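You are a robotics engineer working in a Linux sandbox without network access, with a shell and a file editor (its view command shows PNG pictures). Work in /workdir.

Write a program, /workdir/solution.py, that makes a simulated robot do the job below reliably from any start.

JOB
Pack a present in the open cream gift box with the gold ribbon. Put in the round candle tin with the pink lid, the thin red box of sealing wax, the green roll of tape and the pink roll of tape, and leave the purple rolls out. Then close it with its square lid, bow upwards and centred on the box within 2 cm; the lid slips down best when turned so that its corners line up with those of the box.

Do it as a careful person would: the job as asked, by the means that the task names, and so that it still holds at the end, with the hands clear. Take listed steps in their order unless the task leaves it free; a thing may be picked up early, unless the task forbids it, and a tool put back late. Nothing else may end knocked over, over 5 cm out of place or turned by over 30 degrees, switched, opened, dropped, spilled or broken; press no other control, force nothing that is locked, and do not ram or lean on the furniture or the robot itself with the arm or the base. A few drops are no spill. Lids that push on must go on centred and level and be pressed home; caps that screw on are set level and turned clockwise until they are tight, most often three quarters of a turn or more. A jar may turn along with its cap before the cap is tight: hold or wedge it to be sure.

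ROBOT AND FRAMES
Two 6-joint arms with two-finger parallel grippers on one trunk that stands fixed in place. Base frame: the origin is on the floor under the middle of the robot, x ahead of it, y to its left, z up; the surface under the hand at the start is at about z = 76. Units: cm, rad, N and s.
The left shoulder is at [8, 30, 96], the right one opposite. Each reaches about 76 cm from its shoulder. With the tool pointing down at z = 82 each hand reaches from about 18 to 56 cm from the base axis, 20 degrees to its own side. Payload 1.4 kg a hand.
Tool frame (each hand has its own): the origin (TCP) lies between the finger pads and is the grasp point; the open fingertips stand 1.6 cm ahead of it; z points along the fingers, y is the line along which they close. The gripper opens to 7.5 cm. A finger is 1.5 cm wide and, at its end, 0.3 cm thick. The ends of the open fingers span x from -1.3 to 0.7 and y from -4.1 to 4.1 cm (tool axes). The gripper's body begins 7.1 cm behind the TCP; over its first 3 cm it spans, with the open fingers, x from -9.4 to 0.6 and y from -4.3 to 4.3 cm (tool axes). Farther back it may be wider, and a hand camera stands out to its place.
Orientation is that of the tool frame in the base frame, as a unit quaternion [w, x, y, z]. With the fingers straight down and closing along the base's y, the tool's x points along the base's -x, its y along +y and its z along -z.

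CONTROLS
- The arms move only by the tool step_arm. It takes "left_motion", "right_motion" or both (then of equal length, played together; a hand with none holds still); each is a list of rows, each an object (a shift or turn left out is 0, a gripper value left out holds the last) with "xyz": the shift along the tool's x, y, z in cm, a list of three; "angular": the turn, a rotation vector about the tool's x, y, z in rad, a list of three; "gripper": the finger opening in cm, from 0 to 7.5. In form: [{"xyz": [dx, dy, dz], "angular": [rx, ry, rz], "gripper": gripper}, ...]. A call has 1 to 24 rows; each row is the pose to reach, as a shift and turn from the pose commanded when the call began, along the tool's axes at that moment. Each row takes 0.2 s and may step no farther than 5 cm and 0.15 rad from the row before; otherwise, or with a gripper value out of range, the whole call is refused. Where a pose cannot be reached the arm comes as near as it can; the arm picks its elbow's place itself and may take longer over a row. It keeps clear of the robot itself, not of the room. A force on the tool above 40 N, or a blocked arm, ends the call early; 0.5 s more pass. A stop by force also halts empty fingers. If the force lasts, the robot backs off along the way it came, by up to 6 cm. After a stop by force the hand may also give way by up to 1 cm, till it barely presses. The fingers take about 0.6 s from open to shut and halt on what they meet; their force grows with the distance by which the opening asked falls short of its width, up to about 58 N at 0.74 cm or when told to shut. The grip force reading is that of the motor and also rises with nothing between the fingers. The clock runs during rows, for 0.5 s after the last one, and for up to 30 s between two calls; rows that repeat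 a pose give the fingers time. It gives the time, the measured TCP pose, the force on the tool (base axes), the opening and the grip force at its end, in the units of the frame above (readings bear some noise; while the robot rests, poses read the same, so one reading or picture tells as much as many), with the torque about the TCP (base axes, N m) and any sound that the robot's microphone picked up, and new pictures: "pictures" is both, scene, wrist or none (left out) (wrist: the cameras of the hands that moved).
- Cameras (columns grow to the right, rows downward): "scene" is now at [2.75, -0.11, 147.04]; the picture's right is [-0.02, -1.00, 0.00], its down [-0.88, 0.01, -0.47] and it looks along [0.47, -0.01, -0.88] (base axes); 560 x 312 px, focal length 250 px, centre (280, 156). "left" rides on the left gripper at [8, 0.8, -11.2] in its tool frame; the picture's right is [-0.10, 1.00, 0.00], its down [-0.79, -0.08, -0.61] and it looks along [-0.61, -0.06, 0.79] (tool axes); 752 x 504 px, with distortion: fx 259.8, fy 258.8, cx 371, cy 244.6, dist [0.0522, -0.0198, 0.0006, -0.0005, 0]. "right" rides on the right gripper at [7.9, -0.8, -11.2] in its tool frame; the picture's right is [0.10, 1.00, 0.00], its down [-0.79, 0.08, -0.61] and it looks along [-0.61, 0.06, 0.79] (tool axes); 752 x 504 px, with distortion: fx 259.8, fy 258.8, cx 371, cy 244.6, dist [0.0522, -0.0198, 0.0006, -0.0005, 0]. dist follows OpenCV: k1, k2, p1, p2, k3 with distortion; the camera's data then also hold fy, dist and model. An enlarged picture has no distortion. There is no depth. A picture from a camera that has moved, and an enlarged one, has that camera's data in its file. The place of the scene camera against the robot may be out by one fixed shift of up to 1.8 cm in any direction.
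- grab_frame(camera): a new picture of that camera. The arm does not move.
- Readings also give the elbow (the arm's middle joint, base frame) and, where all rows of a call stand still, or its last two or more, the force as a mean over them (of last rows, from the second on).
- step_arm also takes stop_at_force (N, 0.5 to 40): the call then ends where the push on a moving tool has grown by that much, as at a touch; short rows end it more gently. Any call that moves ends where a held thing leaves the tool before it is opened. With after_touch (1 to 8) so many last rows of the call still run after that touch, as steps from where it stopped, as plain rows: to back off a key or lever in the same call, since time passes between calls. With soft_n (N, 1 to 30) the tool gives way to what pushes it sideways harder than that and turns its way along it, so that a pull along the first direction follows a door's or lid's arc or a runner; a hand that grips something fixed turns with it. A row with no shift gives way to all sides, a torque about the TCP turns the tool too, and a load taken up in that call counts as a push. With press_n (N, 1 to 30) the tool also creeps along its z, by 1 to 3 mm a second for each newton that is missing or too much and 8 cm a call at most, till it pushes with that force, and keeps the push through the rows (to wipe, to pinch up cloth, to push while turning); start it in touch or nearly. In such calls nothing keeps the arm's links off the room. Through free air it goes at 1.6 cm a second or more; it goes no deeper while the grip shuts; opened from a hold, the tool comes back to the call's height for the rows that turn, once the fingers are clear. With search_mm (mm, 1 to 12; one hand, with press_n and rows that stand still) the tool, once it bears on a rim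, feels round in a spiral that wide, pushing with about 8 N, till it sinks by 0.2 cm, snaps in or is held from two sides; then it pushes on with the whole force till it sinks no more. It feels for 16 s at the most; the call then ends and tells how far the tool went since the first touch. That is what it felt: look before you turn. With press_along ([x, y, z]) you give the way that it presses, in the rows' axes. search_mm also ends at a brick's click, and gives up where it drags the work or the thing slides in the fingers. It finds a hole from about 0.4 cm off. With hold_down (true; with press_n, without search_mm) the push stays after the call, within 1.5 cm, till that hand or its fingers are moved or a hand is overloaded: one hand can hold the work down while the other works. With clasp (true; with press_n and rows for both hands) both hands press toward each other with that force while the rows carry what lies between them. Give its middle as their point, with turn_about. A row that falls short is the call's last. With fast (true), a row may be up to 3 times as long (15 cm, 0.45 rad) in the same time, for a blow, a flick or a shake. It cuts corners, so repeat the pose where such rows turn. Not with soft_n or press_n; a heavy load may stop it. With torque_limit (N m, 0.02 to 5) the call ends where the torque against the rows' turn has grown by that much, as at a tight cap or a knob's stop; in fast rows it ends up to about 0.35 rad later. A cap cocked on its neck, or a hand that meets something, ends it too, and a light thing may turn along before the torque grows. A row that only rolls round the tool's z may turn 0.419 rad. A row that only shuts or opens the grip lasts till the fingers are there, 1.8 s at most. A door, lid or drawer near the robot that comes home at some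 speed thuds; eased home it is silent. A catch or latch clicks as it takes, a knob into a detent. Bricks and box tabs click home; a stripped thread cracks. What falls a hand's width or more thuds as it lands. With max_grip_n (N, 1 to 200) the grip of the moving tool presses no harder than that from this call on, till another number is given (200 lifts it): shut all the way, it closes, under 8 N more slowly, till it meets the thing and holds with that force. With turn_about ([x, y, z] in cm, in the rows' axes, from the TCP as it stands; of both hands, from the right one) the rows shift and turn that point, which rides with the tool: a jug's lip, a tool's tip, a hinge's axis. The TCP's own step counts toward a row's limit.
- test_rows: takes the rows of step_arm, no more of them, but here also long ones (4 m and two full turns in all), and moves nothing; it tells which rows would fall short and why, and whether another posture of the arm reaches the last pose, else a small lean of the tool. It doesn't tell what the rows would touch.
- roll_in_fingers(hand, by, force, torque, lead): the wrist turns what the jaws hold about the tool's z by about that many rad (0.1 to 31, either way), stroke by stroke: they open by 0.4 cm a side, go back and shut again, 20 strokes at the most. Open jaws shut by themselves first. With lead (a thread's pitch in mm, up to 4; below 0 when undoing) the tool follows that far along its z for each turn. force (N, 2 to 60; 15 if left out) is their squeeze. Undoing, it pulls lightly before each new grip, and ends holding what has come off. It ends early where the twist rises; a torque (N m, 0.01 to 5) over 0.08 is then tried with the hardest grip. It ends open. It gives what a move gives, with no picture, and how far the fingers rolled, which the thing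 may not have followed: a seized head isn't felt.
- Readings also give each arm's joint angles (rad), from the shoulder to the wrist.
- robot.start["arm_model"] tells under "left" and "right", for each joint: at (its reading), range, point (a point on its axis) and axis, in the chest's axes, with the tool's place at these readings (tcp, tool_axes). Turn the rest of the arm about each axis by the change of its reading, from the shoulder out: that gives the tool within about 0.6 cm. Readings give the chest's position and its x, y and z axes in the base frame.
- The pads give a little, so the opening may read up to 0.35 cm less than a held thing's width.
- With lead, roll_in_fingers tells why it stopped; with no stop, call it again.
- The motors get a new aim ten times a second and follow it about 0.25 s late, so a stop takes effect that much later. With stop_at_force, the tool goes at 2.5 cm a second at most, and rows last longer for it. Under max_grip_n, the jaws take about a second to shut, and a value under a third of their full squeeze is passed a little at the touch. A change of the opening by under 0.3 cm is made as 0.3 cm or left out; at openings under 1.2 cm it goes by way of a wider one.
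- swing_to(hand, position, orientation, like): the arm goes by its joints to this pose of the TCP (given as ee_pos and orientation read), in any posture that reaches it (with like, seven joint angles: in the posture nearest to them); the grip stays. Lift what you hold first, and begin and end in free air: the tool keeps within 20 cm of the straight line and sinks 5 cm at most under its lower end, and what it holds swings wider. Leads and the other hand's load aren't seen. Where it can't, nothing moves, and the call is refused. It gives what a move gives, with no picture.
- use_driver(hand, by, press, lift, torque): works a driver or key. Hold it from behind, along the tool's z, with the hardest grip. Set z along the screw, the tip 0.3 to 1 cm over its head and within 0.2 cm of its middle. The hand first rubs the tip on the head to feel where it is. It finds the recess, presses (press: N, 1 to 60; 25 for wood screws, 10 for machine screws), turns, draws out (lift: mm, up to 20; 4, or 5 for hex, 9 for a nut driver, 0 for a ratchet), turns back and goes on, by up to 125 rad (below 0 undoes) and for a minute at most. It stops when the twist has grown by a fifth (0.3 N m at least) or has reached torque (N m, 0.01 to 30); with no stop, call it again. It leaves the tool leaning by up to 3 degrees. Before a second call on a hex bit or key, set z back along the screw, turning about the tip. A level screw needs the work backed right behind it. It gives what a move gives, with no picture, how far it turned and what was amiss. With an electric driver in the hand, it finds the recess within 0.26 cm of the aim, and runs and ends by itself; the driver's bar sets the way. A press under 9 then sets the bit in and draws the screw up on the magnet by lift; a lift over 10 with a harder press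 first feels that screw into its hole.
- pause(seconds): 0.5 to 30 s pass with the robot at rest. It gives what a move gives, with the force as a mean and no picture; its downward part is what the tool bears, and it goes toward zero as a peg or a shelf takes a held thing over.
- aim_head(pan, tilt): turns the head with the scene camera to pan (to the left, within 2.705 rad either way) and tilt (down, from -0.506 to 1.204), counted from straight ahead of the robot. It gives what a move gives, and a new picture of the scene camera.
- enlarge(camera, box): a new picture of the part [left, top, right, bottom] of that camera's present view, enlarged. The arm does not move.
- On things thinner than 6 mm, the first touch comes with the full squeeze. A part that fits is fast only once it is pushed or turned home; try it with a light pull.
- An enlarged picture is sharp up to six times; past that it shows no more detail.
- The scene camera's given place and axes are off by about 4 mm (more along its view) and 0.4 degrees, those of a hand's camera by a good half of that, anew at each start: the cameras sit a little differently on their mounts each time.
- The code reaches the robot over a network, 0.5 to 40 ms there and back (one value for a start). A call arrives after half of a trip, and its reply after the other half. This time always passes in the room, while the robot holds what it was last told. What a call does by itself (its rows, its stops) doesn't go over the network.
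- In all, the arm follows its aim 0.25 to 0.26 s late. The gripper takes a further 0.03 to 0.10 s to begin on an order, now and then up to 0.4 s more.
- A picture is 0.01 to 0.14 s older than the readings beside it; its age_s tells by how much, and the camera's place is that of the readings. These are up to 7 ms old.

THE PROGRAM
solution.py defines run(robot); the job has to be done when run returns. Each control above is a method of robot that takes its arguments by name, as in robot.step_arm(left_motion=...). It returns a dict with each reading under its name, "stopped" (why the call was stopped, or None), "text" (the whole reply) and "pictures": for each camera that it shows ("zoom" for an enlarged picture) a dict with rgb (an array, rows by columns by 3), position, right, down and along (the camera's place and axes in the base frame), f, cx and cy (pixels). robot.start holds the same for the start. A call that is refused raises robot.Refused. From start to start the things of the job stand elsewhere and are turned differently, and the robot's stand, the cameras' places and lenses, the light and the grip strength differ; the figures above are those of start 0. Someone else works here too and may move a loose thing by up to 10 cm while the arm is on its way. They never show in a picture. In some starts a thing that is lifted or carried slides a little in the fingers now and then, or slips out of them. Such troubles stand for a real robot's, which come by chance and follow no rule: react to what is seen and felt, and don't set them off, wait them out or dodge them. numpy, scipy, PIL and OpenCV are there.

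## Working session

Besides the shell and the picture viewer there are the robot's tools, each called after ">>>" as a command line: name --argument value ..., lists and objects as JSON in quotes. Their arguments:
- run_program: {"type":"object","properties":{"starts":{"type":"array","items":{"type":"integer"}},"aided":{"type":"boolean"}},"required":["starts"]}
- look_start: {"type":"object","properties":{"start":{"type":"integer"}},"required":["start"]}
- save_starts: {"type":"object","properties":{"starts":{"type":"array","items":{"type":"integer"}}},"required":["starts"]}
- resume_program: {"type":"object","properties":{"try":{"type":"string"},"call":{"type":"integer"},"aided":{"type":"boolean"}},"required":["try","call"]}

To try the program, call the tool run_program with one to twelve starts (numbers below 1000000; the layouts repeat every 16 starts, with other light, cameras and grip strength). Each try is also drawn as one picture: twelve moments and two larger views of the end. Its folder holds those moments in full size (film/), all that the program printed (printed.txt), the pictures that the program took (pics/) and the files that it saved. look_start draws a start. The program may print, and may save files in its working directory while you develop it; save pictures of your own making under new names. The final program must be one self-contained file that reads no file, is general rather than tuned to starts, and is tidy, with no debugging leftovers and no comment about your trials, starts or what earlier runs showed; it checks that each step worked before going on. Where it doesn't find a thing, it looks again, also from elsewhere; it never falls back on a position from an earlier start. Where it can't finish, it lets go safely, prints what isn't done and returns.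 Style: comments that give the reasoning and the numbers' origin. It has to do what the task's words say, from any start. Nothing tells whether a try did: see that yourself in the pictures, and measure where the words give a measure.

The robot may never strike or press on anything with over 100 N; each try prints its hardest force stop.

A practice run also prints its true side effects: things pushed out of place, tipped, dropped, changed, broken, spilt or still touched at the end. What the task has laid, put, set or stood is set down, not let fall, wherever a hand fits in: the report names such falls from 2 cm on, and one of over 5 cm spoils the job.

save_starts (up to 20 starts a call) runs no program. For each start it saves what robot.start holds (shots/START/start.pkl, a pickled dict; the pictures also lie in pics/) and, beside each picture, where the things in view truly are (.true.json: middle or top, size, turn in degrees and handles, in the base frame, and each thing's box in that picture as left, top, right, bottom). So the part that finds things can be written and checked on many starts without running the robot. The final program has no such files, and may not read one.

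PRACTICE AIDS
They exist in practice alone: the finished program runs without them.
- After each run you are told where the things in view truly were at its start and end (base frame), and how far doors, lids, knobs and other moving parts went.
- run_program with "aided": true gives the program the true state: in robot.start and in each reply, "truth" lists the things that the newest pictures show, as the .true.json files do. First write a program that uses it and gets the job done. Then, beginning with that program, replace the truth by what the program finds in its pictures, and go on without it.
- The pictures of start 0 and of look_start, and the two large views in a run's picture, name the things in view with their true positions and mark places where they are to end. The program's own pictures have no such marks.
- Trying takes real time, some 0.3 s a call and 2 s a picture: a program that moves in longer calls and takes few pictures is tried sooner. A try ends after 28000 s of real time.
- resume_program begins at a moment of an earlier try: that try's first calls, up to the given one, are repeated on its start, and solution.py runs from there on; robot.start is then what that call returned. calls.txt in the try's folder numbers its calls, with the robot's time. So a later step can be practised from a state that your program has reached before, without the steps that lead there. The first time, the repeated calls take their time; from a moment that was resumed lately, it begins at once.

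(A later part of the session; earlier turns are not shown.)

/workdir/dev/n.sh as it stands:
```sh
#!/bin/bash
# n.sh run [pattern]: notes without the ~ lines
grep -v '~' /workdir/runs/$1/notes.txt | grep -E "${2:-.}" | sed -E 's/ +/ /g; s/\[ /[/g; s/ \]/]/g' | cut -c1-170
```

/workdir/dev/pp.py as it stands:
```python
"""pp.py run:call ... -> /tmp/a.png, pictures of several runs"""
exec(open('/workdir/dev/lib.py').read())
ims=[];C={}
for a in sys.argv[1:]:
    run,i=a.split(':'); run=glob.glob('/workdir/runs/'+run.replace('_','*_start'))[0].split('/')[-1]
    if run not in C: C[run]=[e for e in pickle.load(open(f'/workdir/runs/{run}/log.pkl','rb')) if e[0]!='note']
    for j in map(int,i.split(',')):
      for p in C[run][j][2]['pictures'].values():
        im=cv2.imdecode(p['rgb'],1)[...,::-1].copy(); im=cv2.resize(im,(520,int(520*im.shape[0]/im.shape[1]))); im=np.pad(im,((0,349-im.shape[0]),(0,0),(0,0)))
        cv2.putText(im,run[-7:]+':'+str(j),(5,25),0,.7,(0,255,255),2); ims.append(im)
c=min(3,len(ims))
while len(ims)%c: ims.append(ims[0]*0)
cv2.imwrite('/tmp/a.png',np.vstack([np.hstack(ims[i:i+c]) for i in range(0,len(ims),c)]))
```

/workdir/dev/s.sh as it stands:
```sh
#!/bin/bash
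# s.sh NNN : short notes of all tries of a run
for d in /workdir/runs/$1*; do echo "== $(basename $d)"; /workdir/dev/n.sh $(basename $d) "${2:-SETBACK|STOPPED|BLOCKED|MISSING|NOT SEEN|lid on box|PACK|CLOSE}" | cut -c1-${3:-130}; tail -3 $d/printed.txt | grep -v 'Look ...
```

>>> run_program --starts '[10,11,12,13,14,15,17,19,20,21,24,25]' --aided true

```text
start 10: the program ran to its end; ended at 260 s after 195 calls; force stops 0; side effects: none; picture: runs/020_start10/film.png
truly, at the start (base frame, cm): gift box middle [52.8, -6.9, 80.8], turned 96.0 degrees; sealing wax box middle [47.8, 10.7, 78.3], turned 128.0 degrees; washi tape roll middle [35.5, 4.3, 76.7], turned 120.0 degrees; washi tape roll middle [40.4, -9.5, 76.7], turned -115.0 degrees; box lid middle [40.5, -28.9, 78.6], turned 54.0 degrees; polishing block middle [55.0, 35.0, 78.6], turned -90.0 degrees; polish tin lid middle [55.0, 44.5, 78.3], turned -90.0 degrees; beeswax polish tin middle [55.0, 44.5, 77.3], turned -90.0 degrees; tape drawer middle [53.0, -31.0, 65.9], slid to 0.0 (shut 0.0, open 30.0); sticker pack middle [64.6, -25.5, 81.7], turned -90.0 degrees; eraser middle [63.5, 27.5, 76.6], turned -20.0 degrees; card drawer middle [53.0, 23.3, 65.9], slid to 0.0 (shut 0.0, open 30.0); sticker pack middle [67.4, -25.0, 81.9], turned -90.0 degrees; rose tin lid middle [60.0, 13.0, 77.4], turned -90.0 degrees; sticker pack middle [68.8, -24.5, 82.1], turned -90.0 degrees; duster middle [58.5, 57.5, 80.6], turned 0.0 degrees
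truly, at the end (base frame, cm): rose candle tin middle [55.7, -8.7, 77.2], turned -140.0 degrees; gift box middle [53.1, -6.5, 80.8], turned 96.0 degrees; washi tape roll middle [55.9, -8.2, 80.5], turned -144.0 degrees; box lid middle [53.1, -6.6, 85.7], turned 6.0 degrees; polish tin lid middle [55.0, 44.5, 78.3], turned -90.0 degrees; beeswax polish tin middle [55.0, 44.5, 77.3], turned -90.0 degrees; polishing block middle [55.0, 35.0, 78.6], turned -90.0 degrees; duster middle [58.5, 57.5, 80.6], turned 0.0 degrees; kraft card middle [65.0, -47.0, 76.0], turned -93.0 degrees; sticker pack middle [64.6, -25.5, 81.7], turned -90.0 degrees; wooden rubber stamp middle [64.0, -60.0, 79.9], turned -90.0 degrees; eraser middle [63.5, 27.5, 76.6], turned -20.0 degrees; tape drawer middle [53.0, -31.0, 65.9], slid to 0.0 (shut 0.0, open 30.0); sticker pack middle [67.4, -25.0, 81.9], turned -90.0 degrees; tester pad middle [68.8, 37.0, 76.3], turned -86.0 degrees; sticker pack middle [68.8, -24.5, 82.1], turned -90.0 degrees
truly, parts that move: tape drawer slides from 0 (shut) to 300 (open) mm: 0 at the start, 0 to 0 on the way, 0 at the end; card drawer slides from 0 (shut) to 300 (open) mm: 0 at the start, 0 to 0 on the way, 0 at the end; bow notebook cover turns from 0 (shut) to 180 (open) degrees: -0 at the start, -0 to -0 on the way, -0 at the end
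Done: the four presents are in the box and its lid is on.

start 11: the program ran to its end; ended at 484 s after 315 calls; force stops 0; side effects: none; picture: runs/020_start11/film.png
truly, at the start (base frame, cm): rose candle tin middle [60.0, 18.0, 76.8], turned -90.0 degrees; gift box middle [54.1, 3.7, 80.8], turned -97.0 degrees; sealing wax box middle [38.1, 16.1, 78.3], turned -74.0 degrees; washi tape roll middle [48.9, 17.0, 76.7], turned -87.0 degrees; washi tape roll middle [36.9, -4.8, 76.7], turned 82.0 degrees; box lid middle [39.3, -20.5, 78.6], turned 92.0 degrees; rose tin lid middle [60.0, 18.0, 77.4], turned -90.0 degrees; card drawer middle [53.0, 28.3, 65.9], slid to 0.0 (shut 0.0, open 30.0); tape drawer middle [53.0, -26.0, 65.9], slid to 0.0 (shut 0.0, open 30.0); polish tin lid middle [55.0, 49.5, 78.3], turned -90.0 degrees; eraser middle [63.5, 32.5, 76.6], turned -20.0 degrees; beeswax polish tin middle [55.0, 49.5, 77.3], turned -90.0 degrees; sticker pack middle [64.6, -20.5, 81.7], turned -90.0 degrees; sticker pack middle [67.4, -20.0, 81.9], turned -90.0 degrees; kraft card middle [65.0, -42.0, 76.0], turned -93.0 degrees; sticker pack middle [68.8, -19.5, 82.1], turned -90.0 degrees
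truly, at the end (base frame, cm): rose candle tin middle [55.6, 0.9, 77.2], turned -145.0 degrees; gift box middle [54.0, 3.3, 80.8], turned -98.0 degrees; sealing wax box middle [54.1, 6.1, 78.7], turned -93.0 degrees; washi tape roll middle [55.0, 1.1, 79.0], turned -121.0 degrees; washi tape roll middle [55.0, 0.8, 80.5], turned 38.0 degrees; box lid middle [39.3, -20.5, 78.6], turned 92.0 degrees; polishing block middle [55.0, 40.0, 78.6], turned -90.0 degrees; polish tin lid middle [55.0, 49.5, 78.3], turned -90.0 degrees; beeswax polish tin middle [55.0, 49.5, 77.3], turned -90.0 degrees; duster middle [58.5, 62.5, 80.6], turned 0.0 degrees; eraser middle [63.5, 32.5, 76.6], turned -20.0 degrees; kraft card middle [65.0, -42.0, 76.0], turned -93.0 degrees; wooden rubber stamp middle [64.0, -55.0, 79.9], turned -90.0 degrees; tester pad middle [68.8, 42.0, 76.3], turned -86.0 degrees; card drawer middle [53.0, 28.3, 65.9], slid to 0.0 (shut 0.0, open 30.0); sticker pack middle [64.6, -20.5, 81.7], turned -90.0 degrees
truly, parts that move: card drawer slides from 0 (shut) to 300 (open) mm: 0 at the start, 0 to 0 on the way, 0 at the end; tape drawer slides from 0 (shut) to 300 (open) mm: 0 at the start, 0 to 0 on the way, 0 at the end; bow notebook cover turns from 0 (shut) to 180 (open) degrees: -0 at the start, -0 to -0 on the way, -0 at the end
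Looking again: the lid has been moved
Looking again: the lid has been moved
Looking again: the lid has been moved
Looking again: the lid has been moved
Looking again: the lid has been moved
Looking again: the lid has been moved
Looking again: the lid has been moved
Looking again: the lid has been moved
Looking again: the lid has been moved
Looking again: the lid has been moved
Looking again: the lid has been moved
Looking again: the lid has been moved
Looking again: the lid has been moved
Looking again: the lid has been moved
Not done: the box isn't closed

start 12: the program ran to its end; ended at 274 s after 192 calls; force stops 0; side effects: none; picture: runs/020_start12/film.png
truly, at the start (base frame, cm): rose candle tin middle [50.0, 23.0, 76.8], turned -90.0 degrees; gift box middle [43.5, 2.2, 80.8], turned -178.0 degrees; sealing wax box middle [32.8, 28.9, 78.3], turned -132.0 degrees; washi tape roll middle [31.6, 5.6, 76.7], turned -40.0 degrees; washi tape roll middle [32.7, -1.6, 76.7], turned 103.0 degrees; box lid middle [33.6, -28.7, 78.6], turned -110.0 degrees; rose tin lid middle [50.0, 23.0, 77.4], turned -90.0 degrees; polishing block middle [45.0, 45.0, 78.6], turned -90.0 degrees; eraser middle [53.5, 37.5, 76.6], turned -20.0 degrees; kraft card middle [55.0, -37.0, 76.0], turned -93.0 degrees; sticker pack middle [54.6, -15.5, 81.7], turned -90.0 degrees; card drawer middle [43.0, 33.3, 65.9], slid to 0.0 (shut 0.0, open 30.0); sticker pack middle [57.4, -15.0, 81.9], turned -90.0 degrees; tape drawer middle [43.0, -21.0, 65.9], slid to 0.0 (shut 0.0, open 30.0); sticker pack middle [58.8, -14.5, 82.1], turned -90.0 degrees; wooden rubber stamp middle [54.0, -50.0, 79.9], turned -90.0 degrees
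truly, at the end (base frame, cm): gift box middle [43.9, 2.7, 80.8], turned -177.0 degrees; washi tape roll middle [45.4, -0.3, 79.0], turned -74.0 degrees; washi tape roll middle [45.7, -0.3, 80.5], turned 70.0 degrees; box lid middle [43.8, 2.7, 85.7], turned -178.0 degrees; polishing block middle [45.0, 45.0, 78.6], turned -90.0 degrees; polish tin lid middle [45.0, 54.5, 78.3], turned -90.0 degrees; beeswax polish tin middle [45.0, 54.5, 77.3], turned -90.0 degrees; wooden rubber stamp middle [54.0, -50.0, 79.9], turned -90.0 degrees; eraser middle [53.5, 37.5, 76.6], turned -20.0 degrees; kraft card middle [55.0, -37.0, 76.0], turned -93.0 degrees; tester pad middle [58.8, 47.0, 76.3], turned -86.0 degrees; duster middle [48.5, 67.5, 80.6], turned 0.0 degrees; card drawer middle [43.0, 33.3, 65.9], slid to 0.0 (shut 0.0, open 30.0); ink pad middle [59.0, -63.0, 76.8], turned -90.0 degrees; sticker pack middle [54.6, -15.5, 81.7], turned -90.0 degrees; sticker pack middle [57.4, -15.0, 81.9], turned -90.0 degrees
truly, parts that move: card drawer slides from 0 (shut) to 300 (open) mm: 0 at the start, 0 to 0 on the way, 0 at the end; tape drawer slides from 0 (shut) to 300 (open) mm: 0 at the start, 0 to 0 on the way, 0 at the end; bow notebook cover turns from 0 (shut) to 180 (open) degrees: -0 at the start, -0 to -0 on the way, -0 at the end
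Done: the four presents are in the box and its lid is on.

start 13: the program ran to its end; ended at 385 s after 280 calls; force stops 0; side effects: none; picture: runs/020_start13/film.png
truly, at the start (base frame, cm): rose candle tin middle [50.0, 13.0, 76.8], turned -90.0 degrees; gift box middle [49.4, -1.6, 80.8], turned 62.0 degrees; sealing wax box middle [41.0, 21.6, 78.3], turned -80.0 degrees; washi tape roll middle [34.9, -2.1, 76.7], turned 44.0 degrees; washi tape roll middle [25.9, -16.7, 76.7], turned 159.0 degrees; box lid middle [36.4, -40.0, 78.6], turned -43.0 degrees; polishing block middle [45.0, 35.0, 78.6], turned -90.0 degrees; sticker pack middle [54.6, -25.5, 81.7], turned -90.0 degrees; polish tin lid middle [45.0, 44.5, 78.3], turned -90.0 degrees; eraser middle [53.5, 27.5, 76.6], turned -20.0 degrees; sticker pack middle [57.4, -25.0, 81.9], turned -90.0 degrees; beeswax polish tin middle [45.0, 44.5, 77.3], turned -90.0 degrees; sticker pack middle [58.8, -24.5, 82.1], turned -90.0 degrees; sticker pack middle [60.2, -23.7, 81.7], turned -90.0 degrees; rose tin lid middle [50.0, 13.0, 77.4], turned -90.0 degrees; tape drawer middle [43.0, -31.0, 65.9], slid to 0.0 (shut 0.0, open 30.0)
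truly, at the end (base frame, cm): gift box middle [50.0, -1.3, 80.8], turned 63.0 degrees; sealing wax box middle [51.0, 0.0, 78.7], turned -94.0 degrees; washi tape roll middle [51.2, -5.1, 79.0], turned -23.0 degrees; washi tape roll middle [50.8, -4.9, 80.5], turned 127.0 degrees; box lid middle [49.9, -1.3, 85.7], turned 63.0 degrees; polish tin lid middle [45.0, 44.5, 78.3], turned -90.0 degrees; polishing block middle [45.0, 35.0, 78.6], turned -90.0 degrees; beeswax polish tin middle [45.0, 44.5, 77.3], turned -90.0 degrees; duster middle [48.5, 57.5, 80.6], turned 0.0 degrees; kraft card middle [55.0, -47.0, 76.0], turned -93.0 degrees; sticker pack middle [54.6, -25.5, 81.7], turned -90.0 degrees; eraser middle [53.5, 27.5, 76.6], turned -20.0 degrees; wooden rubber stamp middle [54.0, -60.0, 79.9], turned -90.0 degrees; tester pad middle [58.8, 37.0, 76.3], turned -86.0 degrees; sticker pack middle [57.4, -25.0, 81.9], turned -90.0 degrees; sticker pack middle [58.8, -24.5, 82.1], turned -90.0 degrees
truly, parts that move: tape drawer slides from 0 (shut) to 300 (open) mm: 0 at the start, 0 to 0 on the way, 0 at the end; card drawer slides from 0 (shut) to 300 (open) mm: 0 at the start, 0 to 0 on the way, 0 at the end; bow notebook cover turns from 0 (shut) to 180 (open) degrees: -0 at the start, -0 to -0 on the way, -0 at the end
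Looking again: the right hand fell short
Looking again: the right hand fell short
Looking again: the right hand fell short
Looking again: the green tape caught on the way in
Done: the four presents are in the box and its lid is on.

start 14: the program ran to its end; ended at 250 s after 182 calls; force stops 0; side effects: none; picture: runs/020_start14/film.png
truly, at the start (base frame, cm): rose candle tin middle [60.0, 18.0, 76.8], turned -90.0 degrees; gift box middle [54.5, 1.6, 80.8], turned 157.0 degrees; sealing wax box middle [40.0, 23.2, 78.3], turned -66.0 degrees; washi tape roll middle [51.9, 14.4, 76.7], turned 10.0 degrees; washi tape roll middle [36.8, -5.1, 76.7], turned 71.0 degrees; box lid middle [50.1, -25.6, 78.6], turned -108.0 degrees; polishing block middle [55.0, 40.0, 78.6], turned -90.0 degrees; rose tin lid middle [60.0, 18.0, 77.4], turned -90.0 degrees; card drawer middle [53.0, 28.3, 65.9], slid to 0.0 (shut 0.0, open 30.0); polish tin lid middle [55.0, 49.5, 78.3], turned -90.0 degrees; tape drawer middle [53.0, -26.0, 65.9], slid to 0.0 (shut 0.0, open 30.0); eraser middle [63.5, 32.5, 76.6], turned -20.0 degrees; beeswax polish tin middle [55.0, 49.5, 77.3], turned -90.0 degrees; sticker pack middle [64.6, -20.5, 81.7], turned -90.0 degrees; sticker pack middle [67.4, -20.0, 81.9], turned -90.0 degrees; kraft card middle [65.0, -42.0, 76.0], turned -93.0 degrees
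truly, at the end (base frame, cm): gift box middle [54.7, 1.8, 80.8], turned 158.0 degrees; sealing wax box middle [55.6, 5.1, 78.7], turned -103.0 degrees; washi tape roll middle [56.0, -0.8, 79.0], turned 7.0 degrees; washi tape roll middle [56.0, -1.1, 80.5], turned 54.0 degrees; box lid middle [54.7, 1.7, 85.7], turned -112.0 degrees; polishing block middle [55.0, 40.0, 78.6], turned -90.0 degrees; polish tin lid middle [55.0, 49.5, 78.3], turned -90.0 degrees; beeswax polish tin middle [55.0, 49.5, 77.3], turned -90.0 degrees; duster middle [58.5, 62.5, 80.6], turned 0.0 degrees; eraser middle [63.5, 32.5, 76.6], turned -20.0 degrees; wooden rubber stamp middle [64.0, -55.0, 79.9], turned -90.0 degrees; kraft card middle [65.0, -42.0, 76.0], turned -93.0 degrees; card drawer middle [53.0, 28.3, 65.9], slid to 0.0 (shut 0.0, open 30.0); tester pad middle [68.8, 42.0, 76.3], turned -86.0 degrees; tape drawer middle [53.0, -26.0, 65.9], slid to 0.0 (shut 0.0, open 30.0); sticker pack middle [64.6, -20.5, 81.7], turned -90.0 degrees
truly, parts that move: card drawer slides from 0 (shut) to 300 (open) mm: 0 at the start, 0 to 0 on the way, 0 at the end; tape drawer slides from 0 (shut) to 300 (open) mm: 0 at the start, 0 to 0 on the way, 0 at the end; bow notebook cover turns from 0 (shut) to 180 (open) degrees: -0 at the start, -0 to -0 on the way, -0 at the end
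Done: the four presents are in the box and its lid is on.

start 15: the program ran to its end; ended at 284 s after 200 calls; force stops 0; side effects: none; picture: runs/020_start15/film.png
truly, at the start (base frame, cm): rose candle tin middle [55.0, 23.0, 76.8], turned -90.0 degrees; gift box middle [49.2, 6.5, 80.8], turned -114.0 degrees; sealing wax box middle [35.1, 30.6, 78.3], turned 48.0 degrees; washi tape roll middle [32.5, 15.5, 76.7], turned -165.0 degrees; washi tape roll middle [33.4, -10.2, 76.7], turned -15.0 degrees; box lid middle [40.6, -26.0, 78.6], turned 61.0 degrees; rose tin lid middle [55.0, 23.0, 77.4], turned -90.0 degrees; polishing block middle [50.0, 45.0, 78.6], turned -90.0 degrees; eraser middle [58.5, 37.5, 76.6], turned -20.0 degrees; card drawer middle [48.0, 33.3, 65.9], slid to 0.0 (shut 0.0, open 30.0); kraft card middle [60.0, -37.0, 76.0], turned -93.0 degrees; sticker pack middle [59.6, -15.5, 81.7], turned -90.0 degrees; tape drawer middle [48.0, -21.0, 65.9], slid to 0.0 (shut 0.0, open 30.0); sticker pack middle [62.4, -15.0, 81.9], turned -90.0 degrees; polish tin lid middle [50.0, 54.5, 78.3], turned -90.0 degrees; beeswax polish tin middle [50.0, 54.5, 77.3], turned -90.0 degrees
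truly, at the end (base frame, cm): gift box middle [49.9, 6.8, 80.8], turned -114.0 degrees; sealing wax box middle [48.7, 4.2, 78.7], turned 66.0 degrees; washi tape roll middle [50.1, 9.9, 79.0], turned -155.0 degrees; washi tape roll middle [50.1, 9.9, 80.5], turned 24.0 degrees; box lid middle [49.8, 6.8, 85.7], turned 66.0 degrees; polishing block middle [50.0, 45.0, 78.6], turned -90.0 degrees; polish tin lid middle [50.0, 54.5, 78.3], turned -90.0 degrees; beeswax polish tin middle [50.0, 54.5, 77.3], turned -90.0 degrees; wooden rubber stamp middle [59.0, -50.0, 79.9], turned -90.0 degrees; eraser middle [58.5, 37.5, 76.6], turned -20.0 degrees; kraft card middle [60.0, -37.0, 76.0], turned -93.0 degrees; duster middle [53.5, 67.5, 80.6], turned 0.0 degrees; card drawer middle [48.0, 33.3, 65.9], slid to 0.0 (shut 0.0, open 30.0); tester pad middle [63.8, 47.0, 76.3], turned -86.0 degrees; sticker pack middle [59.6, -15.5, 81.7], turned -90.0 degrees; tape drawer middle [48.0, -21.0, 65.9], slid to 0.0 (shut 0.0, open 30.0)
truly, parts that move: card drawer slides from 0 (shut) to 300 (open) mm: 0 at the start, 0 to 0 on the way, 0 at the end; tape drawer slides from 0 (shut) to 300 (open) mm: 0 at the start, 0 to 0 on the way, 0 at the end; bow notebook cover turns from 0 (shut) to 180 (open) degrees: -0 at the start, -0 to -0 on the way, -0 at the end
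Done: the four presents are in the box and its lid is on.

start 17: the program ran to its end; ended at 318 s after 224 calls; force stops 0; side effects: none; picture: runs/020_start17/film.png
truly, at the start (base frame, cm): rose candle tin middle [60.0, 13.0, 76.8], turned -90.0 degrees; gift box middle [58.4, -4.6, 80.8], turned 59.0 degrees; sealing wax box middle [41.6, 1.6, 78.3], turned 151.0 degrees; washi tape roll middle [35.0, -8.2, 76.7], turned 160.0 degrees; washi tape roll middle [38.4, -18.8, 76.7], turned 74.0 degrees; box lid middle [52.5, -39.3, 78.6], turned -92.0 degrees; polishing block middle [55.0, 35.0, 78.6], turned -90.0 degrees; polish tin lid middle [55.0, 44.5, 78.3], turned -90.0 degrees; beeswax polish tin middle [55.0, 44.5, 77.3], turned -90.0 degrees; tape drawer middle [53.0, -31.0, 65.9], slid to 0.0 (shut 0.0, open 30.0); sticker pack middle [64.6, -25.5, 81.7], turned -90.0 degrees; eraser middle [63.5, 27.5, 76.6], turned -20.0 degrees; card drawer middle [53.0, 23.3, 65.9], slid to 0.0 (shut 0.0, open 30.0); sticker pack middle [67.4, -25.0, 81.9], turned -90.0 degrees; rose tin lid middle [60.0, 13.0, 77.4], turned -90.0 degrees; sticker pack middle [68.8, -24.5, 82.1], turned -90.0 degrees
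truly, at the end (base frame, cm): gift box middle [58.7, -4.4, 80.8], turned 58.0 degrees; washi tape roll middle [61.2, -6.2, 79.0], turned -178.0 degrees; washi tape roll middle [61.3, -6.4, 80.5], turned 95.0 degrees; box lid middle [58.6, -4.4, 85.7], turned 58.0 degrees; polish tin lid middle [55.0, 44.5, 78.3], turned -90.0 degrees; beeswax polish tin middle [55.0, 44.5, 77.3], turned -90.0 degrees; polishing block middle [55.0, 35.0, 78.6], turned -90.0 degrees; duster middle [58.5, 57.5, 80.6], turned 0.0 degrees; kraft card middle [65.0, -47.0, 76.0], turned -93.0 degrees; sticker pack middle [64.6, -25.5, 81.7], turned -90.0 degrees; tape drawer middle [53.0, -31.0, 65.9], slid to 0.0 (shut 0.0, open 30.0); eraser middle [63.5, 27.5, 76.6], turned -20.0 degrees; wooden rubber stamp middle [64.0, -60.0, 79.9], turned -90.0 degrees; sticker pack middle [67.4, -25.0, 81.9], turned -90.0 degrees; tester pad middle [68.8, 37.0, 76.3], turned -86.0 degrees; card drawer middle [53.0, 23.3, 65.9], slid to 0.0 (shut 0.0, open 30.0)
truly, parts that move: tape drawer slides from 0 (shut) to 300 (open) mm: 0 at the start, 0 to 0 on the way, 0 at the end; card drawer slides from 0 (shut) to 300 (open) mm: 0 at the start, 0 to 0 on the way, 0 at the end; bow notebook cover turns from 0 (shut) to 180 (open) degrees: -0 at the start, -0 to -0 on the way, -0 at the end
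Looking again: the lid has been moved
Done: the four presents are in the box and its lid is on.

start 19: the program ran to its end; ended at 295 s after 212 calls; force stops 0; side effects: none; picture: runs/020_start19/film.png
truly, at the start (base frame, cm): rose candle tin middle [55.0, 13.0, 76.8], turned -90.0 degrees; gift box middle [53.2, -6.9, 80.8], turned -114.0 degrees; sealing wax box middle [43.0, 14.5, 78.3], turned 163.0 degrees; washi tape roll middle [31.2, 11.6, 76.7], turned -26.0 degrees; washi tape roll middle [39.9, -5.1, 76.7], turned 112.0 degrees; box lid middle [45.0, -42.1, 78.6], turned 80.0 degrees; polishing block middle [50.0, 35.0, 78.6], turned -90.0 degrees; polish tin lid middle [50.0, 44.5, 78.3], turned -90.0 degrees; sticker pack middle [59.6, -25.5, 81.7], turned -90.0 degrees; beeswax polish tin middle [50.0, 44.5, 77.3], turned -90.0 degrees; eraser middle [58.5, 27.5, 76.6], turned -20.0 degrees; tape drawer middle [48.0, -31.0, 65.9], slid to 0.0 (shut 0.0, open 30.0); sticker pack middle [62.4, -25.0, 81.9], turned -90.0 degrees; card drawer middle [48.0, 23.3, 65.9], slid to 0.0 (shut 0.0, open 30.0); sticker pack middle [63.8, -24.5, 82.1], turned -90.0 degrees; rose tin lid middle [55.0, 13.0, 77.4], turned -90.0 degrees
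truly, at the end (base frame, cm): rose candle tin middle [57.0, -5.5, 77.2], turned -148.0 degrees; gift box middle [53.4, -6.6, 80.8], turned -114.0 degrees; washi tape roll middle [56.5, -6.6, 80.5], turned 112.0 degrees; box lid middle [53.4, -6.7, 85.7], turned -114.0 degrees; polish tin lid middle [50.0, 44.5, 78.3], turned -90.0 degrees; beeswax polish tin middle [50.0, 44.5, 77.3], turned -90.0 degrees; polishing block middle [50.0, 35.0, 78.6], turned -90.0 degrees; duster middle [53.5, 57.5, 80.6], turned 0.0 degrees; kraft card middle [60.0, -47.0, 76.0], turned -93.0 degrees; sticker pack middle [59.6, -25.5, 81.7], turned -90.0 degrees; eraser middle [58.5, 27.5, 76.6], turned -20.0 degrees; sticker pack middle [62.4, -25.0, 81.9], turned -90.0 degrees; tester pad middle [63.8, 37.0, 76.3], turned -86.0 degrees; wooden rubber stamp middle [59.0, -60.0, 79.9], turned -90.0 degrees; sticker pack middle [63.8, -24.5, 82.1], turned -90.0 degrees; tape drawer middle [48.0, -31.0, 65.9], slid to 0.0 (shut 0.0, open 30.0)
truly, parts that move: tape drawer slides from 0 (shut) to 300 (open) mm: 0 at the start, 0 to 0 on the way, 0 at the end; card drawer slides from 0 (shut) to 300 (open) mm: 0 at the start, 0 to 0 on the way, 0 at the end; bow notebook cover turns from 0 (shut) to 180 (open) degrees: -0 at the start, -0 to -0 on the way, -0 at the end
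Done: the four presents are in the box and its lid is on.

start 20: the program ran to its end; ended at 276 s after 198 calls; force stops 0; side effects: none; picture: runs/020_start20/film.png
truly, at the start (base frame, cm): rose candle tin middle [55.0, 13.0, 76.8], turned -90.0 degrees; gift box middle [48.9, 1.1, 80.8], turned 97.0 degrees; sealing wax box middle [29.8, 19.1, 78.3], turned -17.0 degrees; washi tape roll middle [34.8, -4.8, 76.7], turned -89.0 degrees; washi tape roll middle [43.7, -12.2, 76.7], turned -11.0 degrees; box lid middle [42.5, -38.1, 78.6], turned 96.0 degrees; polishing block middle [50.0, 35.0, 78.6], turned -90.0 degrees; polish tin lid middle [50.0, 44.5, 78.3], turned -90.0 degrees; beeswax polish tin middle [50.0, 44.5, 77.3], turned -90.0 degrees; sticker pack middle [59.6, -25.5, 81.7], turned -90.0 degrees; eraser middle [58.5, 27.5, 76.6], turned -20.0 degrees; tape drawer middle [48.0, -31.0, 65.9], slid to 0.0 (shut 0.0, open 30.0); sticker pack middle [62.4, -25.0, 81.9], turned -90.0 degrees; card drawer middle [48.0, 23.3, 65.9], slid to 0.0 (shut 0.0, open 30.0); sticker pack middle [63.8, -24.5, 82.1], turned -90.0 degrees; rose tin lid middle [55.0, 13.0, 77.4], turned -90.0 degrees
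truly, at the end (base frame, cm): gift box middle [48.9, 1.4, 80.8], turned 96.0 degrees; sealing wax box middle [48.6, 3.2, 78.7], turned -62.0 degrees; washi tape roll middle [50.3, -1.3, 79.0], turned -137.0 degrees; box lid middle [48.9, 1.3, 85.7], turned -174.0 degrees; polish tin lid middle [50.0, 44.5, 78.3], turned -90.0 degrees; polishing block middle [50.0, 35.0, 78.6], turned -90.0 degrees; beeswax polish tin middle [50.0, 44.5, 77.3], turned -90.0 degrees; duster middle [53.5, 57.5, 80.6], turned 0.0 degrees; kraft card middle [60.0, -47.0, 76.0], turned -93.0 degrees; eraser middle [58.5, 27.5, 76.6], turned -20.0 degrees; sticker pack middle [59.6, -25.5, 81.7], turned -90.0 degrees; wooden rubber stamp middle [59.0, -60.0, 79.9], turned -90.0 degrees; tester pad middle [63.8, 37.0, 76.3], turned -86.0 degrees; sticker pack middle [62.4, -25.0, 81.9], turned -90.0 degrees; tape drawer middle [48.0, -31.0, 65.9], slid to 0.0 (shut 0.0, open 30.0); sticker pack middle [63.8, -24.5, 82.1], turned -90.0 degrees
truly, parts that move: tape drawer slides from 0 (shut) to 300 (open) mm: 0 at the start, 0 to 0 on the way, 0 at the end; card drawer slides from 0 (shut) to 300 (open) mm: 0 at the start, 0 to 0 on the way, 0 at the end; bow notebook cover turns from 0 (shut) to 180 (open) degrees: -0 at the start, -0 to -0 on the way, -0 at the end
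Done: the four presents are in the box and its lid is on.

start 21: the program ran to its end; ended at 283 s after 213 calls; force stops 0; side effects: none; picture: runs/020_start21/film.png
truly, at the start (base frame, cm): rose candle tin middle [60.0, 18.0, 76.8], turned -90.0 degrees; gift box middle [55.3, -7.7, 80.8], turned -92.0 degrees; sealing wax box middle [49.5, 20.1, 78.3], turned 140.0 degrees; washi tape roll middle [44.3, 4.4, 76.7], turned -21.0 degrees; washi tape roll middle [37.1, 5.0, 76.7], turned 161.0 degrees; box lid middle [40.4, -30.9, 78.6], turned -124.0 degrees; rose tin lid middle [60.0, 18.0, 77.4], turned -90.0 degrees; card drawer middle [53.0, 28.3, 65.9], slid to 0.0 (shut 0.0, open 30.0); tape drawer middle [53.0, -26.0, 65.9], slid to 0.0 (shut 0.0, open 30.0); polish tin lid middle [55.0, 49.5, 78.3], turned -90.0 degrees; eraser middle [63.5, 32.5, 76.6], turned -20.0 degrees; beeswax polish tin middle [55.0, 49.5, 77.3], turned -90.0 degrees; sticker pack middle [64.6, -20.5, 81.7], turned -90.0 degrees; sticker pack middle [67.4, -20.0, 81.9], turned -90.0 degrees; kraft card middle [65.0, -42.0, 76.0], turned -93.0 degrees; sticker pack middle [68.8, -19.5, 82.1], turned -90.0 degrees
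truly, at the end (base frame, cm): rose candle tin middle [57.7, -9.2, 77.2], turned -44.0 degrees; gift box middle [55.4, -7.1, 80.8], turned -91.0 degrees; box lid middle [55.4, -7.2, 85.7], turned 179.0 degrees; polishing block middle [55.0, 40.0, 78.6], turned -90.0 degrees; polish tin lid middle [55.0, 49.5, 78.3], turned -90.0 degrees; beeswax polish tin middle [55.0, 49.5, 77.3], turned -90.0 degrees; duster middle [58.5, 62.5, 80.6], turned 0.0 degrees; kraft card middle [65.0, -42.0, 76.0], turned -93.0 degrees; wooden rubber stamp middle [64.0, -55.0, 79.9], turned -90.0 degrees; eraser middle [63.5, 32.5, 76.6], turned -20.0 degrees; tester pad middle [68.8, 42.0, 76.3], turned -86.0 degrees; sticker pack middle [64.6, -20.5, 81.7], turned -90.0 degrees; tape drawer middle [53.0, -26.0, 65.9], slid to 0.0 (shut 0.0, open 30.0); card drawer middle [53.0, 28.3, 65.9], slid to 0.0 (shut 0.0, open 30.0); sticker pack middle [67.4, -20.0, 81.9], turned -90.0 degrees; sticker pack middle [68.8, -19.5, 82.1], turned -90.0 degrees
truly, parts that move: card drawer slides from 0 (shut) to 300 (open) mm: 0 at the start, 0 to 0 on the way, 0 at the end; tape drawer slides from 0 (shut) to 300 (open) mm: 0 at the start, 0 to 0 on the way, 0 at the end; bow notebook cover turns from 0 (shut) to 180 (open) degrees: -0 at the start, -0 to -0 on the way, -0 at the end
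Looking again: the green tape isn't where it was
Done: the four presents are in the box and its lid is on.

start 24: the program ran to its end; ended at 321 s after 268 calls; force stops 0; side effects: none; picture: runs/020_start24/film.png
truly, at the start (base frame, cm): rose candle tin middle [50.0, 13.0, 76.8], turned -90.0 degrees; gift box middle [39.0, -10.4, 80.8], turned 53.0 degrees; sealing wax box middle [42.1, 16.5, 78.3], turned -171.0 degrees; washi tape roll middle [24.6, 13.2, 76.7], turned 91.0 degrees; washi tape roll middle [25.8, -12.7, 76.7], turned -68.0 degrees; box lid middle [34.0, -33.2, 78.6], turned -24.0 degrees; polishing block middle [45.0, 35.0, 78.6], turned -90.0 degrees; sticker pack middle [54.6, -25.5, 81.7], turned -90.0 degrees; eraser middle [53.5, 27.5, 76.6], turned -20.0 degrees; polish tin lid middle [45.0, 44.5, 78.3], turned -90.0 degrees; beeswax polish tin middle [45.0, 44.5, 77.3], turned -90.0 degrees; sticker pack middle [57.4, -25.0, 81.9], turned -90.0 degrees; sticker pack middle [58.8, -24.5, 82.1], turned -90.0 degrees; rose tin lid middle [50.0, 13.0, 77.4], turned -90.0 degrees; sticker pack middle [60.2, -23.7, 81.7], turned -90.0 degrees; tape drawer middle [43.0, -31.0, 65.9], slid to 0.0 (shut 0.0, open 30.0)
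truly, at the end (base frame, cm): rose candle tin middle [50.0, 13.0, 76.8], turned -90.0 degrees; gift box middle [39.0, -10.4, 80.8], turned 53.0 degrees; sealing wax box middle [42.1, 16.5, 78.3], turned -171.0 degrees; washi tape roll middle [24.6, 13.2, 76.7], turned 91.0 degrees; washi tape roll middle [25.8, -12.7, 76.7], turned -68.0 degrees; box lid middle [34.0, -33.2, 78.6], turned -24.0 degrees; polish tin lid middle [45.0, 44.5, 78.3], turned -90.0 degrees; beeswax polish tin middle [45.0, 44.5, 77.3], turned -90.0 degrees; polishing block middle [45.0, 35.0, 78.6], turned -90.0 degrees; duster middle [48.5, 57.5, 80.6], turned 0.0 degrees; kraft card middle [55.0, -47.0, 76.0], turned -93.0 degrees; sticker pack middle [54.6, -25.5, 81.7], turned -90.0 degrees; eraser middle [53.5, 27.5, 76.6], turned -20.0 degrees; sticker pack middle [57.4, -25.0, 81.9], turned -90.0 degrees; tester pad middle [58.8, 37.0, 76.3], turned -86.0 degrees; sticker pack middle [58.8, -24.5, 82.1], turned -90.0 degrees
truly, parts that move: tape drawer slides from 0 (shut) to 300 (open) mm: 0 at the start, 0 to 0 on the way, 0 at the end
Looking again: the right hand fell short
Looking again: the right hand fell short
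Looking again: the right hand fell short
Looking again: the right hand fell short
Looking again: the right hand fell short
Looking again: the right hand fell short
Looking again: the right hand fell short
Looking again: the right hand fell short
Looking again: the right hand fell short
Looking again: the right hand fell short
Looking again: the right hand fell short
Looking again: the right hand fell short
Looking again: the right hand fell short
Looking again: the right hand fell short
Not done: the candle tin isn't in the box; the sealing wax isn't in the box; the green tape isn't in the box; the pink tape isn't in the box; the box isn't closed

start 25: the program ran to its end; ended at 256 s after 190 calls; force stops 0; side effects: none; picture: runs/020_start25/film.png
truly, at the start (base frame, cm): rose candle tin middle [60.0, 18.0, 76.8], turned -90.0 degrees; gift box middle [57.9, 2.3, 80.8], turned -99.0 degrees; sealing wax box middle [46.9, 23.7, 78.3], turned -85.0 degrees; washi tape roll middle [38.5, 4.9, 76.7], turned -109.0 degrees; washi tape roll middle [38.8, -7.6, 76.7], turned -34.0 degrees; box lid middle [46.1, -33.6, 78.6], turned -166.0 degrees; polishing block middle [55.0, 40.0, 78.6], turned -90.0 degrees; rose tin lid middle [60.0, 18.0, 77.4], turned -90.0 degrees; card drawer middle [53.0, 28.3, 65.9], slid to 0.0 (shut 0.0, open 30.0); tape drawer middle [53.0, -26.0, 65.9], slid to 0.0 (shut 0.0, open 30.0); polish tin lid middle [55.0, 49.5, 78.3], turned -90.0 degrees; eraser middle [63.5, 32.5, 76.6], turned -20.0 degrees; beeswax polish tin middle [55.0, 49.5, 77.3], turned -90.0 degrees; sticker pack middle [64.6, -20.5, 81.7], turned -90.0 degrees; sticker pack middle [67.4, -20.0, 81.9], turned -90.0 degrees; kraft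 card middle [65.0, -42.0, 76.0], turned -93.0 degrees
truly, at the end (base frame, cm): gift box middle [58.2, 2.7, 80.8], turned -99.0 degrees; sealing wax box middle [58.0, 5.1, 78.7], turned -91.0 degrees; washi tape roll middle [59.9, 0.0, 79.0], turned -153.0 degrees; washi tape roll middle [59.8, -0.2, 80.5], turned -56.0 degrees; box lid middle [58.1, 2.6, 85.7], turned 171.0 degrees; polishing block middle [55.0, 40.0, 78.6], turned -90.0 degrees; polish tin lid middle [55.0, 49.5, 78.3], turned -90.0 degrees; beeswax polish tin middle [55.0, 49.5, 77.3], turned -90.0 degrees; duster middle [58.5, 62.5, 80.6], turned 0.0 degrees; eraser middle [63.5, 32.5, 76.6], turned -20.0 degrees; kraft card middle [65.0, -42.0, 76.0], turned -93.0 degrees; wooden rubber stamp middle [64.0, -55.0, 79.9], turned -90.0 degrees; card drawer middle [53.0, 28.3, 65.9], slid to 0.0 (shut 0.0, open 30.0); tester pad middle [68.8, 42.0, 76.3], turned -86.0 degrees; sticker pack middle [64.6, -20.5, 81.7], turned -90.0 degrees; tape drawer middle [53.0, -26.0, 65.9], slid to 0.0 (shut 0.0, open 30.0)
truly, parts that move: card drawer slides from 0 (shut) to 300 (open) mm: 0 at the start, 0 to 0 on the way, 0 at the end; tape drawer slides from 0 (shut) to 300 (open) mm: 0 at the start, 0 to 0 on the way, 0 at the end; bow notebook cover turns from 0 (shut) to 180 (open) degrees: -0 at the start, -0 to -0 on the way, -0 at the end
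Done: the four presents are in the box and its lid is on.
```

```bash
cd /workdir; mkdir -p keep; cp -r src keep/src_020; dev/s.sh 020 'STOPPED|BLOCKED|MISSING|NOT SEEN' 250 | grep -v '^Done' | awk '!seen[substr($0,7,110)]++' | head -50; grep -B8 -m1 'SETBACK' runs/020_start11/notes.txt | sed -E 's/ +/ /g' | cut -c1-150
```

```text
== 020_start10
== 020_start11
Not done: the box isn't closed
== 020_start12
== 020_start13
[18] STOPPED None ["right hand out of reach, approached as far as the arm can: row 9 (row 9: the arm would meet the robot's body; short by 0.3 cm and 0.052 rad)"]
[147] BLOCKED 0 [0.27 -0.26 0.61]
[178] BLOCKED 0.3 [0.29 -0.04 0.42]
[204] BLOCKED 0 [0.22 -0.13 0.5]
== 020_start14
== 020_start15
[153] BLOCKED 0 [0.08 0.11 0.4]
== 020_start17
== 020_start19
== 020_start20
== 020_start21
[140] BLOCKED 0 [0.27 0.12 0.68]
== 020_start24
[113] STOPPED None ["right hand out of reach, approached as far as the arm can: row 9 (row 9: the arm would meet the robot's body; short by 0.8 cm and 0.105 rad)"]
Not done: the candle tin isn't in the box; the sealing wax isn't in the box; the green tape isn't in the box; the pink tape isn't in the box; the box isn't closed
== 020_start25
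[162] ~sight gift box [52.43 3.86 76.24] 82.28 0.01 [0.51] [0.74] None
[162] ~sight gift box [52.65 4.36 76.16] 82.11 0.16 [0.98] [0.74] None
[162] spot gift box [52.65 4.36 76.16] [ 0.4 0.56 -0.1 ] 0.73 [0.98] [0.74]
[164] ~sight lid [ 37.67 -20.28 76.52] 1.91 0.06 [0.65] [0.79] gold
[164] ~sight lid [ 37.67 -20.18 76.53] 91.89 0.12 [0.62] [0.79] gold
[164] ~sight lid [ 37.65 -19.68 76.52] 91.81 0.06 [0.46] [0.78] gold
[164] ~sight lid [ 37.67 -20.17 76.53] 91.87 0.12 [0.62] [0.79] gold
[164] spot lid [ 37.67 -20.28 76.52] [-0.04 -0.57 0.52] 11.47 [0.65] [0.79]
[164] SETBACK the lid has been moved
```

```bash
cd /workdir && dev/n.sh 020_start11 'cal|seat|spot|CLOSE|PACK' | head -42; dev/n.sh 020_start13 'settle|BLOCK|plan|release|in box|PACK' | sed -n '/^\[12[0-9]/,/^\[21[0-9]/p'; python3 dev/pp.py 020_11:162,164 020_13:168
```

```text
[13] cal [-1.55 0.52 -0.17] [-0.67 0.75 -1.23] 1.33 [0.96 0. 0.35 1. 0.82 0.] [0.82 0. 1. 1. 0.77 0.]
[15] cal [-0.21 0.31 0.04] [-0.37 0.24 -0.14] 1.29 [1. 0. 0. 0.96 0.3 0.96] [0.86 0. 1. 0.57 0.85 1.]
[17] cal [-0.13 -0.01 0.01] [0.38 -0.24 -0.09] 1.25 [1. 0.92 0.29 0. 0.81 0.88] [1. 0.92 1. 0. 1. 1.]
[19] cal [-0.1 0.08 -0.02] [0.25 -0.02 0.16] 2.16 [0.98 0.83 0. 0.65 0.75 0.79] [1. 0.74 1. 1. 1. 1.]
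[21] cal [0.07 -0.23 -0.01] [-0.25 -0.03 -0.06] 3.29 [0.94 1. 0.42 0.98 0.83 0.] [0.87 0.07 1. 0.67 1. 0.]
[21] seat [-0.16 0.07 -0.05] 5
[24] cal [-1.81 1.29 -0.05] [-0.06 2.24 -0.51] 2.07 [0.99 0.86 1. 0.82 0.92 1.] [0.69 1. 1. 0.26 1. 1.]
[26] cal [0.15 0.15 -0.11] [0.37 0.39 0.1] 2.14 [0.96 0.79 0.82 0.95 0.88 0.] [0.8 0.3 0.46 0.7 1. 0.]
[28] cal [-0.14 -0.02 -0.] [0.18 -0.05 -0.08] 0.57 [0.98 0.73 1. 0.96 1. 1.] [0.78 0.46 1. 0.56 0.85 1.]
[30] cal [-0.05 0.09 -0.08] [0.06 -0.05 -0.01] 0.64 [0.98 0.89 1. 0. 0.91 1.] [0.96 1. 1. 0. 0.62 1.]
[32] cal [-0.07 -0.14 0.05] [-0.07 0.01 -0.15] 1.92 [0.98 0.77 1. 0. 0.97 1.] [0.86 0.89 1. 0. 0.65 1.]
[32] seat [0.04 -0.16 -0.25] 5
[32] PACK candle tin left 50. 0.03
[34] spot candle tin [58.2 18.98 76.1] [-0.33 0.07 0.1] 0.34 [0.98] [1.]
[36] spot candle tin [58.11 19.06 76.09] [-0.08 0.08 -0.01] 0.11 [0.81] [1.]
[47] spot gift box [52.43 4.2 76.09] [-0.16 -0.29 0.09] 0.39 [0.86] [0.6]
[50] spot gift box [52.43 4.26 76.15] [0. 0.06 0.06] 0.08 [0.91] [0.49]
[67] spot gift box [52.22 3.79 76.17] [-0.21 -0.47 0.02] 0.63 [1.] [0.93]
[67] PACK sealing wax left 30. 0.26
[70] spot sealing wax [36.52 17.13 75.83] [-0.02 0.25 -0.17] 0.26 [0.93] [1.]
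[72] spot sealing wax [36.63 17.17 75.69] [0.12 0.04 -0.14] 0.14 [0.87] [1.]
[81] spot gift box [52.48 4.09 76.03] [0.26 0.3 -0.14] 0.4 [0.99] [0.89]
[83] spot gift box [52.66 4.33 76.01] [0.18 0.24 -0.02] 0.33 [0.98] [0.67]
[96] spot gift box [52.19 3.77 76.19] [-0.46 -0.57 0.18] 0.77 [1.] [0.93]
[96] PACK green tape left 40. 0.14
[98] spot green tape [47.18 17.96 76.] [-0.16 0.11 -0.] 0.19 [0.98] [1.]
[100] spot green tape [47.18 17.91 75.97] [0. -0.05 -0.03] 0.05 [0.98] [1.]
[110] spot gift box [52.39 3.88 76.08] [0.2 0.11 -0.11] 0.26 [0.89] [0.65]
[113] spot gift box [52.53 4.09 76.09] [0.14 0.21 0.01] 0.28 [0.89] [0.57]
[129] spot gift box [52.28 3.82 76.29] [-0.25 -0.26 0.2] 0.37 [1.] [0.95]
[129] PACK pink tape left 50. 0.1
[131] spot pink tape [35.15 -4.11 76.23] [-0.18 -0.08 0.23] 0.19 [0.98] [1.]
[133] spot pink tape [35.09 -4.11 76.26] [-0.07 0. 0.03] 0.07 [0.92] [1.]
[142] spot gift box [52.42 4.03 76.03] [0.14 0.2 -0.27] 0.26 [0.93] [0.7]
[147] spot gift box [52.47 4.04 76.18] [0.05 0.02 0.15] 0.05 [0.84] [0.57]
[160] spot gift box [52.25 3.81 76.26] [-0.22 -0.23 0.08] 0.32 [1.] [0.93]
[160] CLOSE left 40. 0.03
[162] spot gift box [52.65 4.36 76.16] [0.4 0.56 -0.1] 0.73 [0.98] [0.74]
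[164] spot lid [37.67 -20.28 76.52] [-0.04 -0.57 0.52] 11.47 [0.65] [0.79]
[171] CLOSE left 40. 0.03
[173] spot gift box [52.62 4.16 76.15] [0.07 0.02 0.15] 0.1 [0.98] [0.74]
[175] spot lid [37.65 -20.33 76.52] [-0.06 -0.62 0.52] 11.53 [0.65] [0.8]
[120] in box candle tin [-2.56 -2.84 -0.34] 2.02 [1.] [0.9]
[120] PACK sealing wax left 30. 0.21
[124] settle 0 [0.04 -0.03 -0.04] [0.06 -0.02 0.06]
[126] settle 1 [-0.15 -0. -0.14] [0.07 0.33 0.12]
[127] settle 0 [0.07 0.09 -0.11] [0.08 0.21 -0.25]
[131] plan 0.28 [1.79 -0.03 1.03] [0.01 -0.12 9.5]
[135] settle 1 [0.18 -0.09 -0.02] [0.12 -0.2 -0.21]
[137] settle 1 [0.09 -0.12 -0.07] [-0.22 -0.19 -0.19]
[139] settle 1 [-0. -0.03 -0.09] [0.12 0.16 -0.08]
[143] settle 3 [0.03 -0.09 0.13] [-0.03 -0.08 -0.01]
[146] settle 2 [0.03 -0.04 -0.21] [-0.02 0.17 -0.01]
[147] settle 0 [0.27 -0.26 0.61] [-0.51 -0.54 -0.03]
[147] BLOCKED 0 [0.27 -0.26 0.61]
[147] release [1.67 -0.44 1.65] [0.27 -0.26 0.61] 1.36
[155] in box sealing wax [1.62 -0.24 0.13] 0.57 [0.79] [1.]
[155] PACK green tape left 40. 0.18
[159] settle 0 [0.09 0.09 0.04] [-0.21 0.01 0.1]
[160] settle 0 [0.08 0.07 0.09] [-0.22 -0. 0.1]
[164] settle 3 [-0.03 0.07 -0.02] [0.01 0.11 0.2]
[168] plan 0.22 [-2.41 -2. 2.51] [1.41 0.74 8.14]
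[172] settle 1 [0.12 -0.07 -0.12] [-0.01 -0.12 -0.27]
[173] settle 0 [0.11 -0.09 -0.15] [0.11 -0.05 -0.32]
[174] settle 0 [0.17 -0.02 0.08] [-0.34 -0.11 -0.32]
[178] settle 3 [0.29 -0.04 0.42] [-0.35 -0.82 0.02]
[178] BLOCKED 0.3 [0.29 -0.04 0.42]
[187] plan 0.25 [-2.77 -2.31 2.54] [1.65 1.5 8.19]
[194] settle 4 [-0.1 0.07 -0.21] [0.29 0.44 -0.07]
[196] settle 1 [0.01 0.01 -0.11] [0.12 -0.09 0.01]
[200] settle 3 [-0.01 0.08 -0.2] [0.12 0.3 0.04]
[202] settle 1 [-0.09 -0.01 -0.02] [0.17 0.03 -0.03]
[203] settle 0 [0.04 -0.11 0.08] [-0.02 0.02 0.31]
[204] settle 0 [0.22 -0.13 0.5] [-0.47 -0.66 0.02]
[204] BLOCKED 0 [0.22 -0.13 0.5]
[204] release [-2.79 -2.59 3.06] [0.22 -0.13 0.5] 4.1
[212] in box green tape [-2.82 -2.69 1.61] 1.13 [1.] [1.]
```

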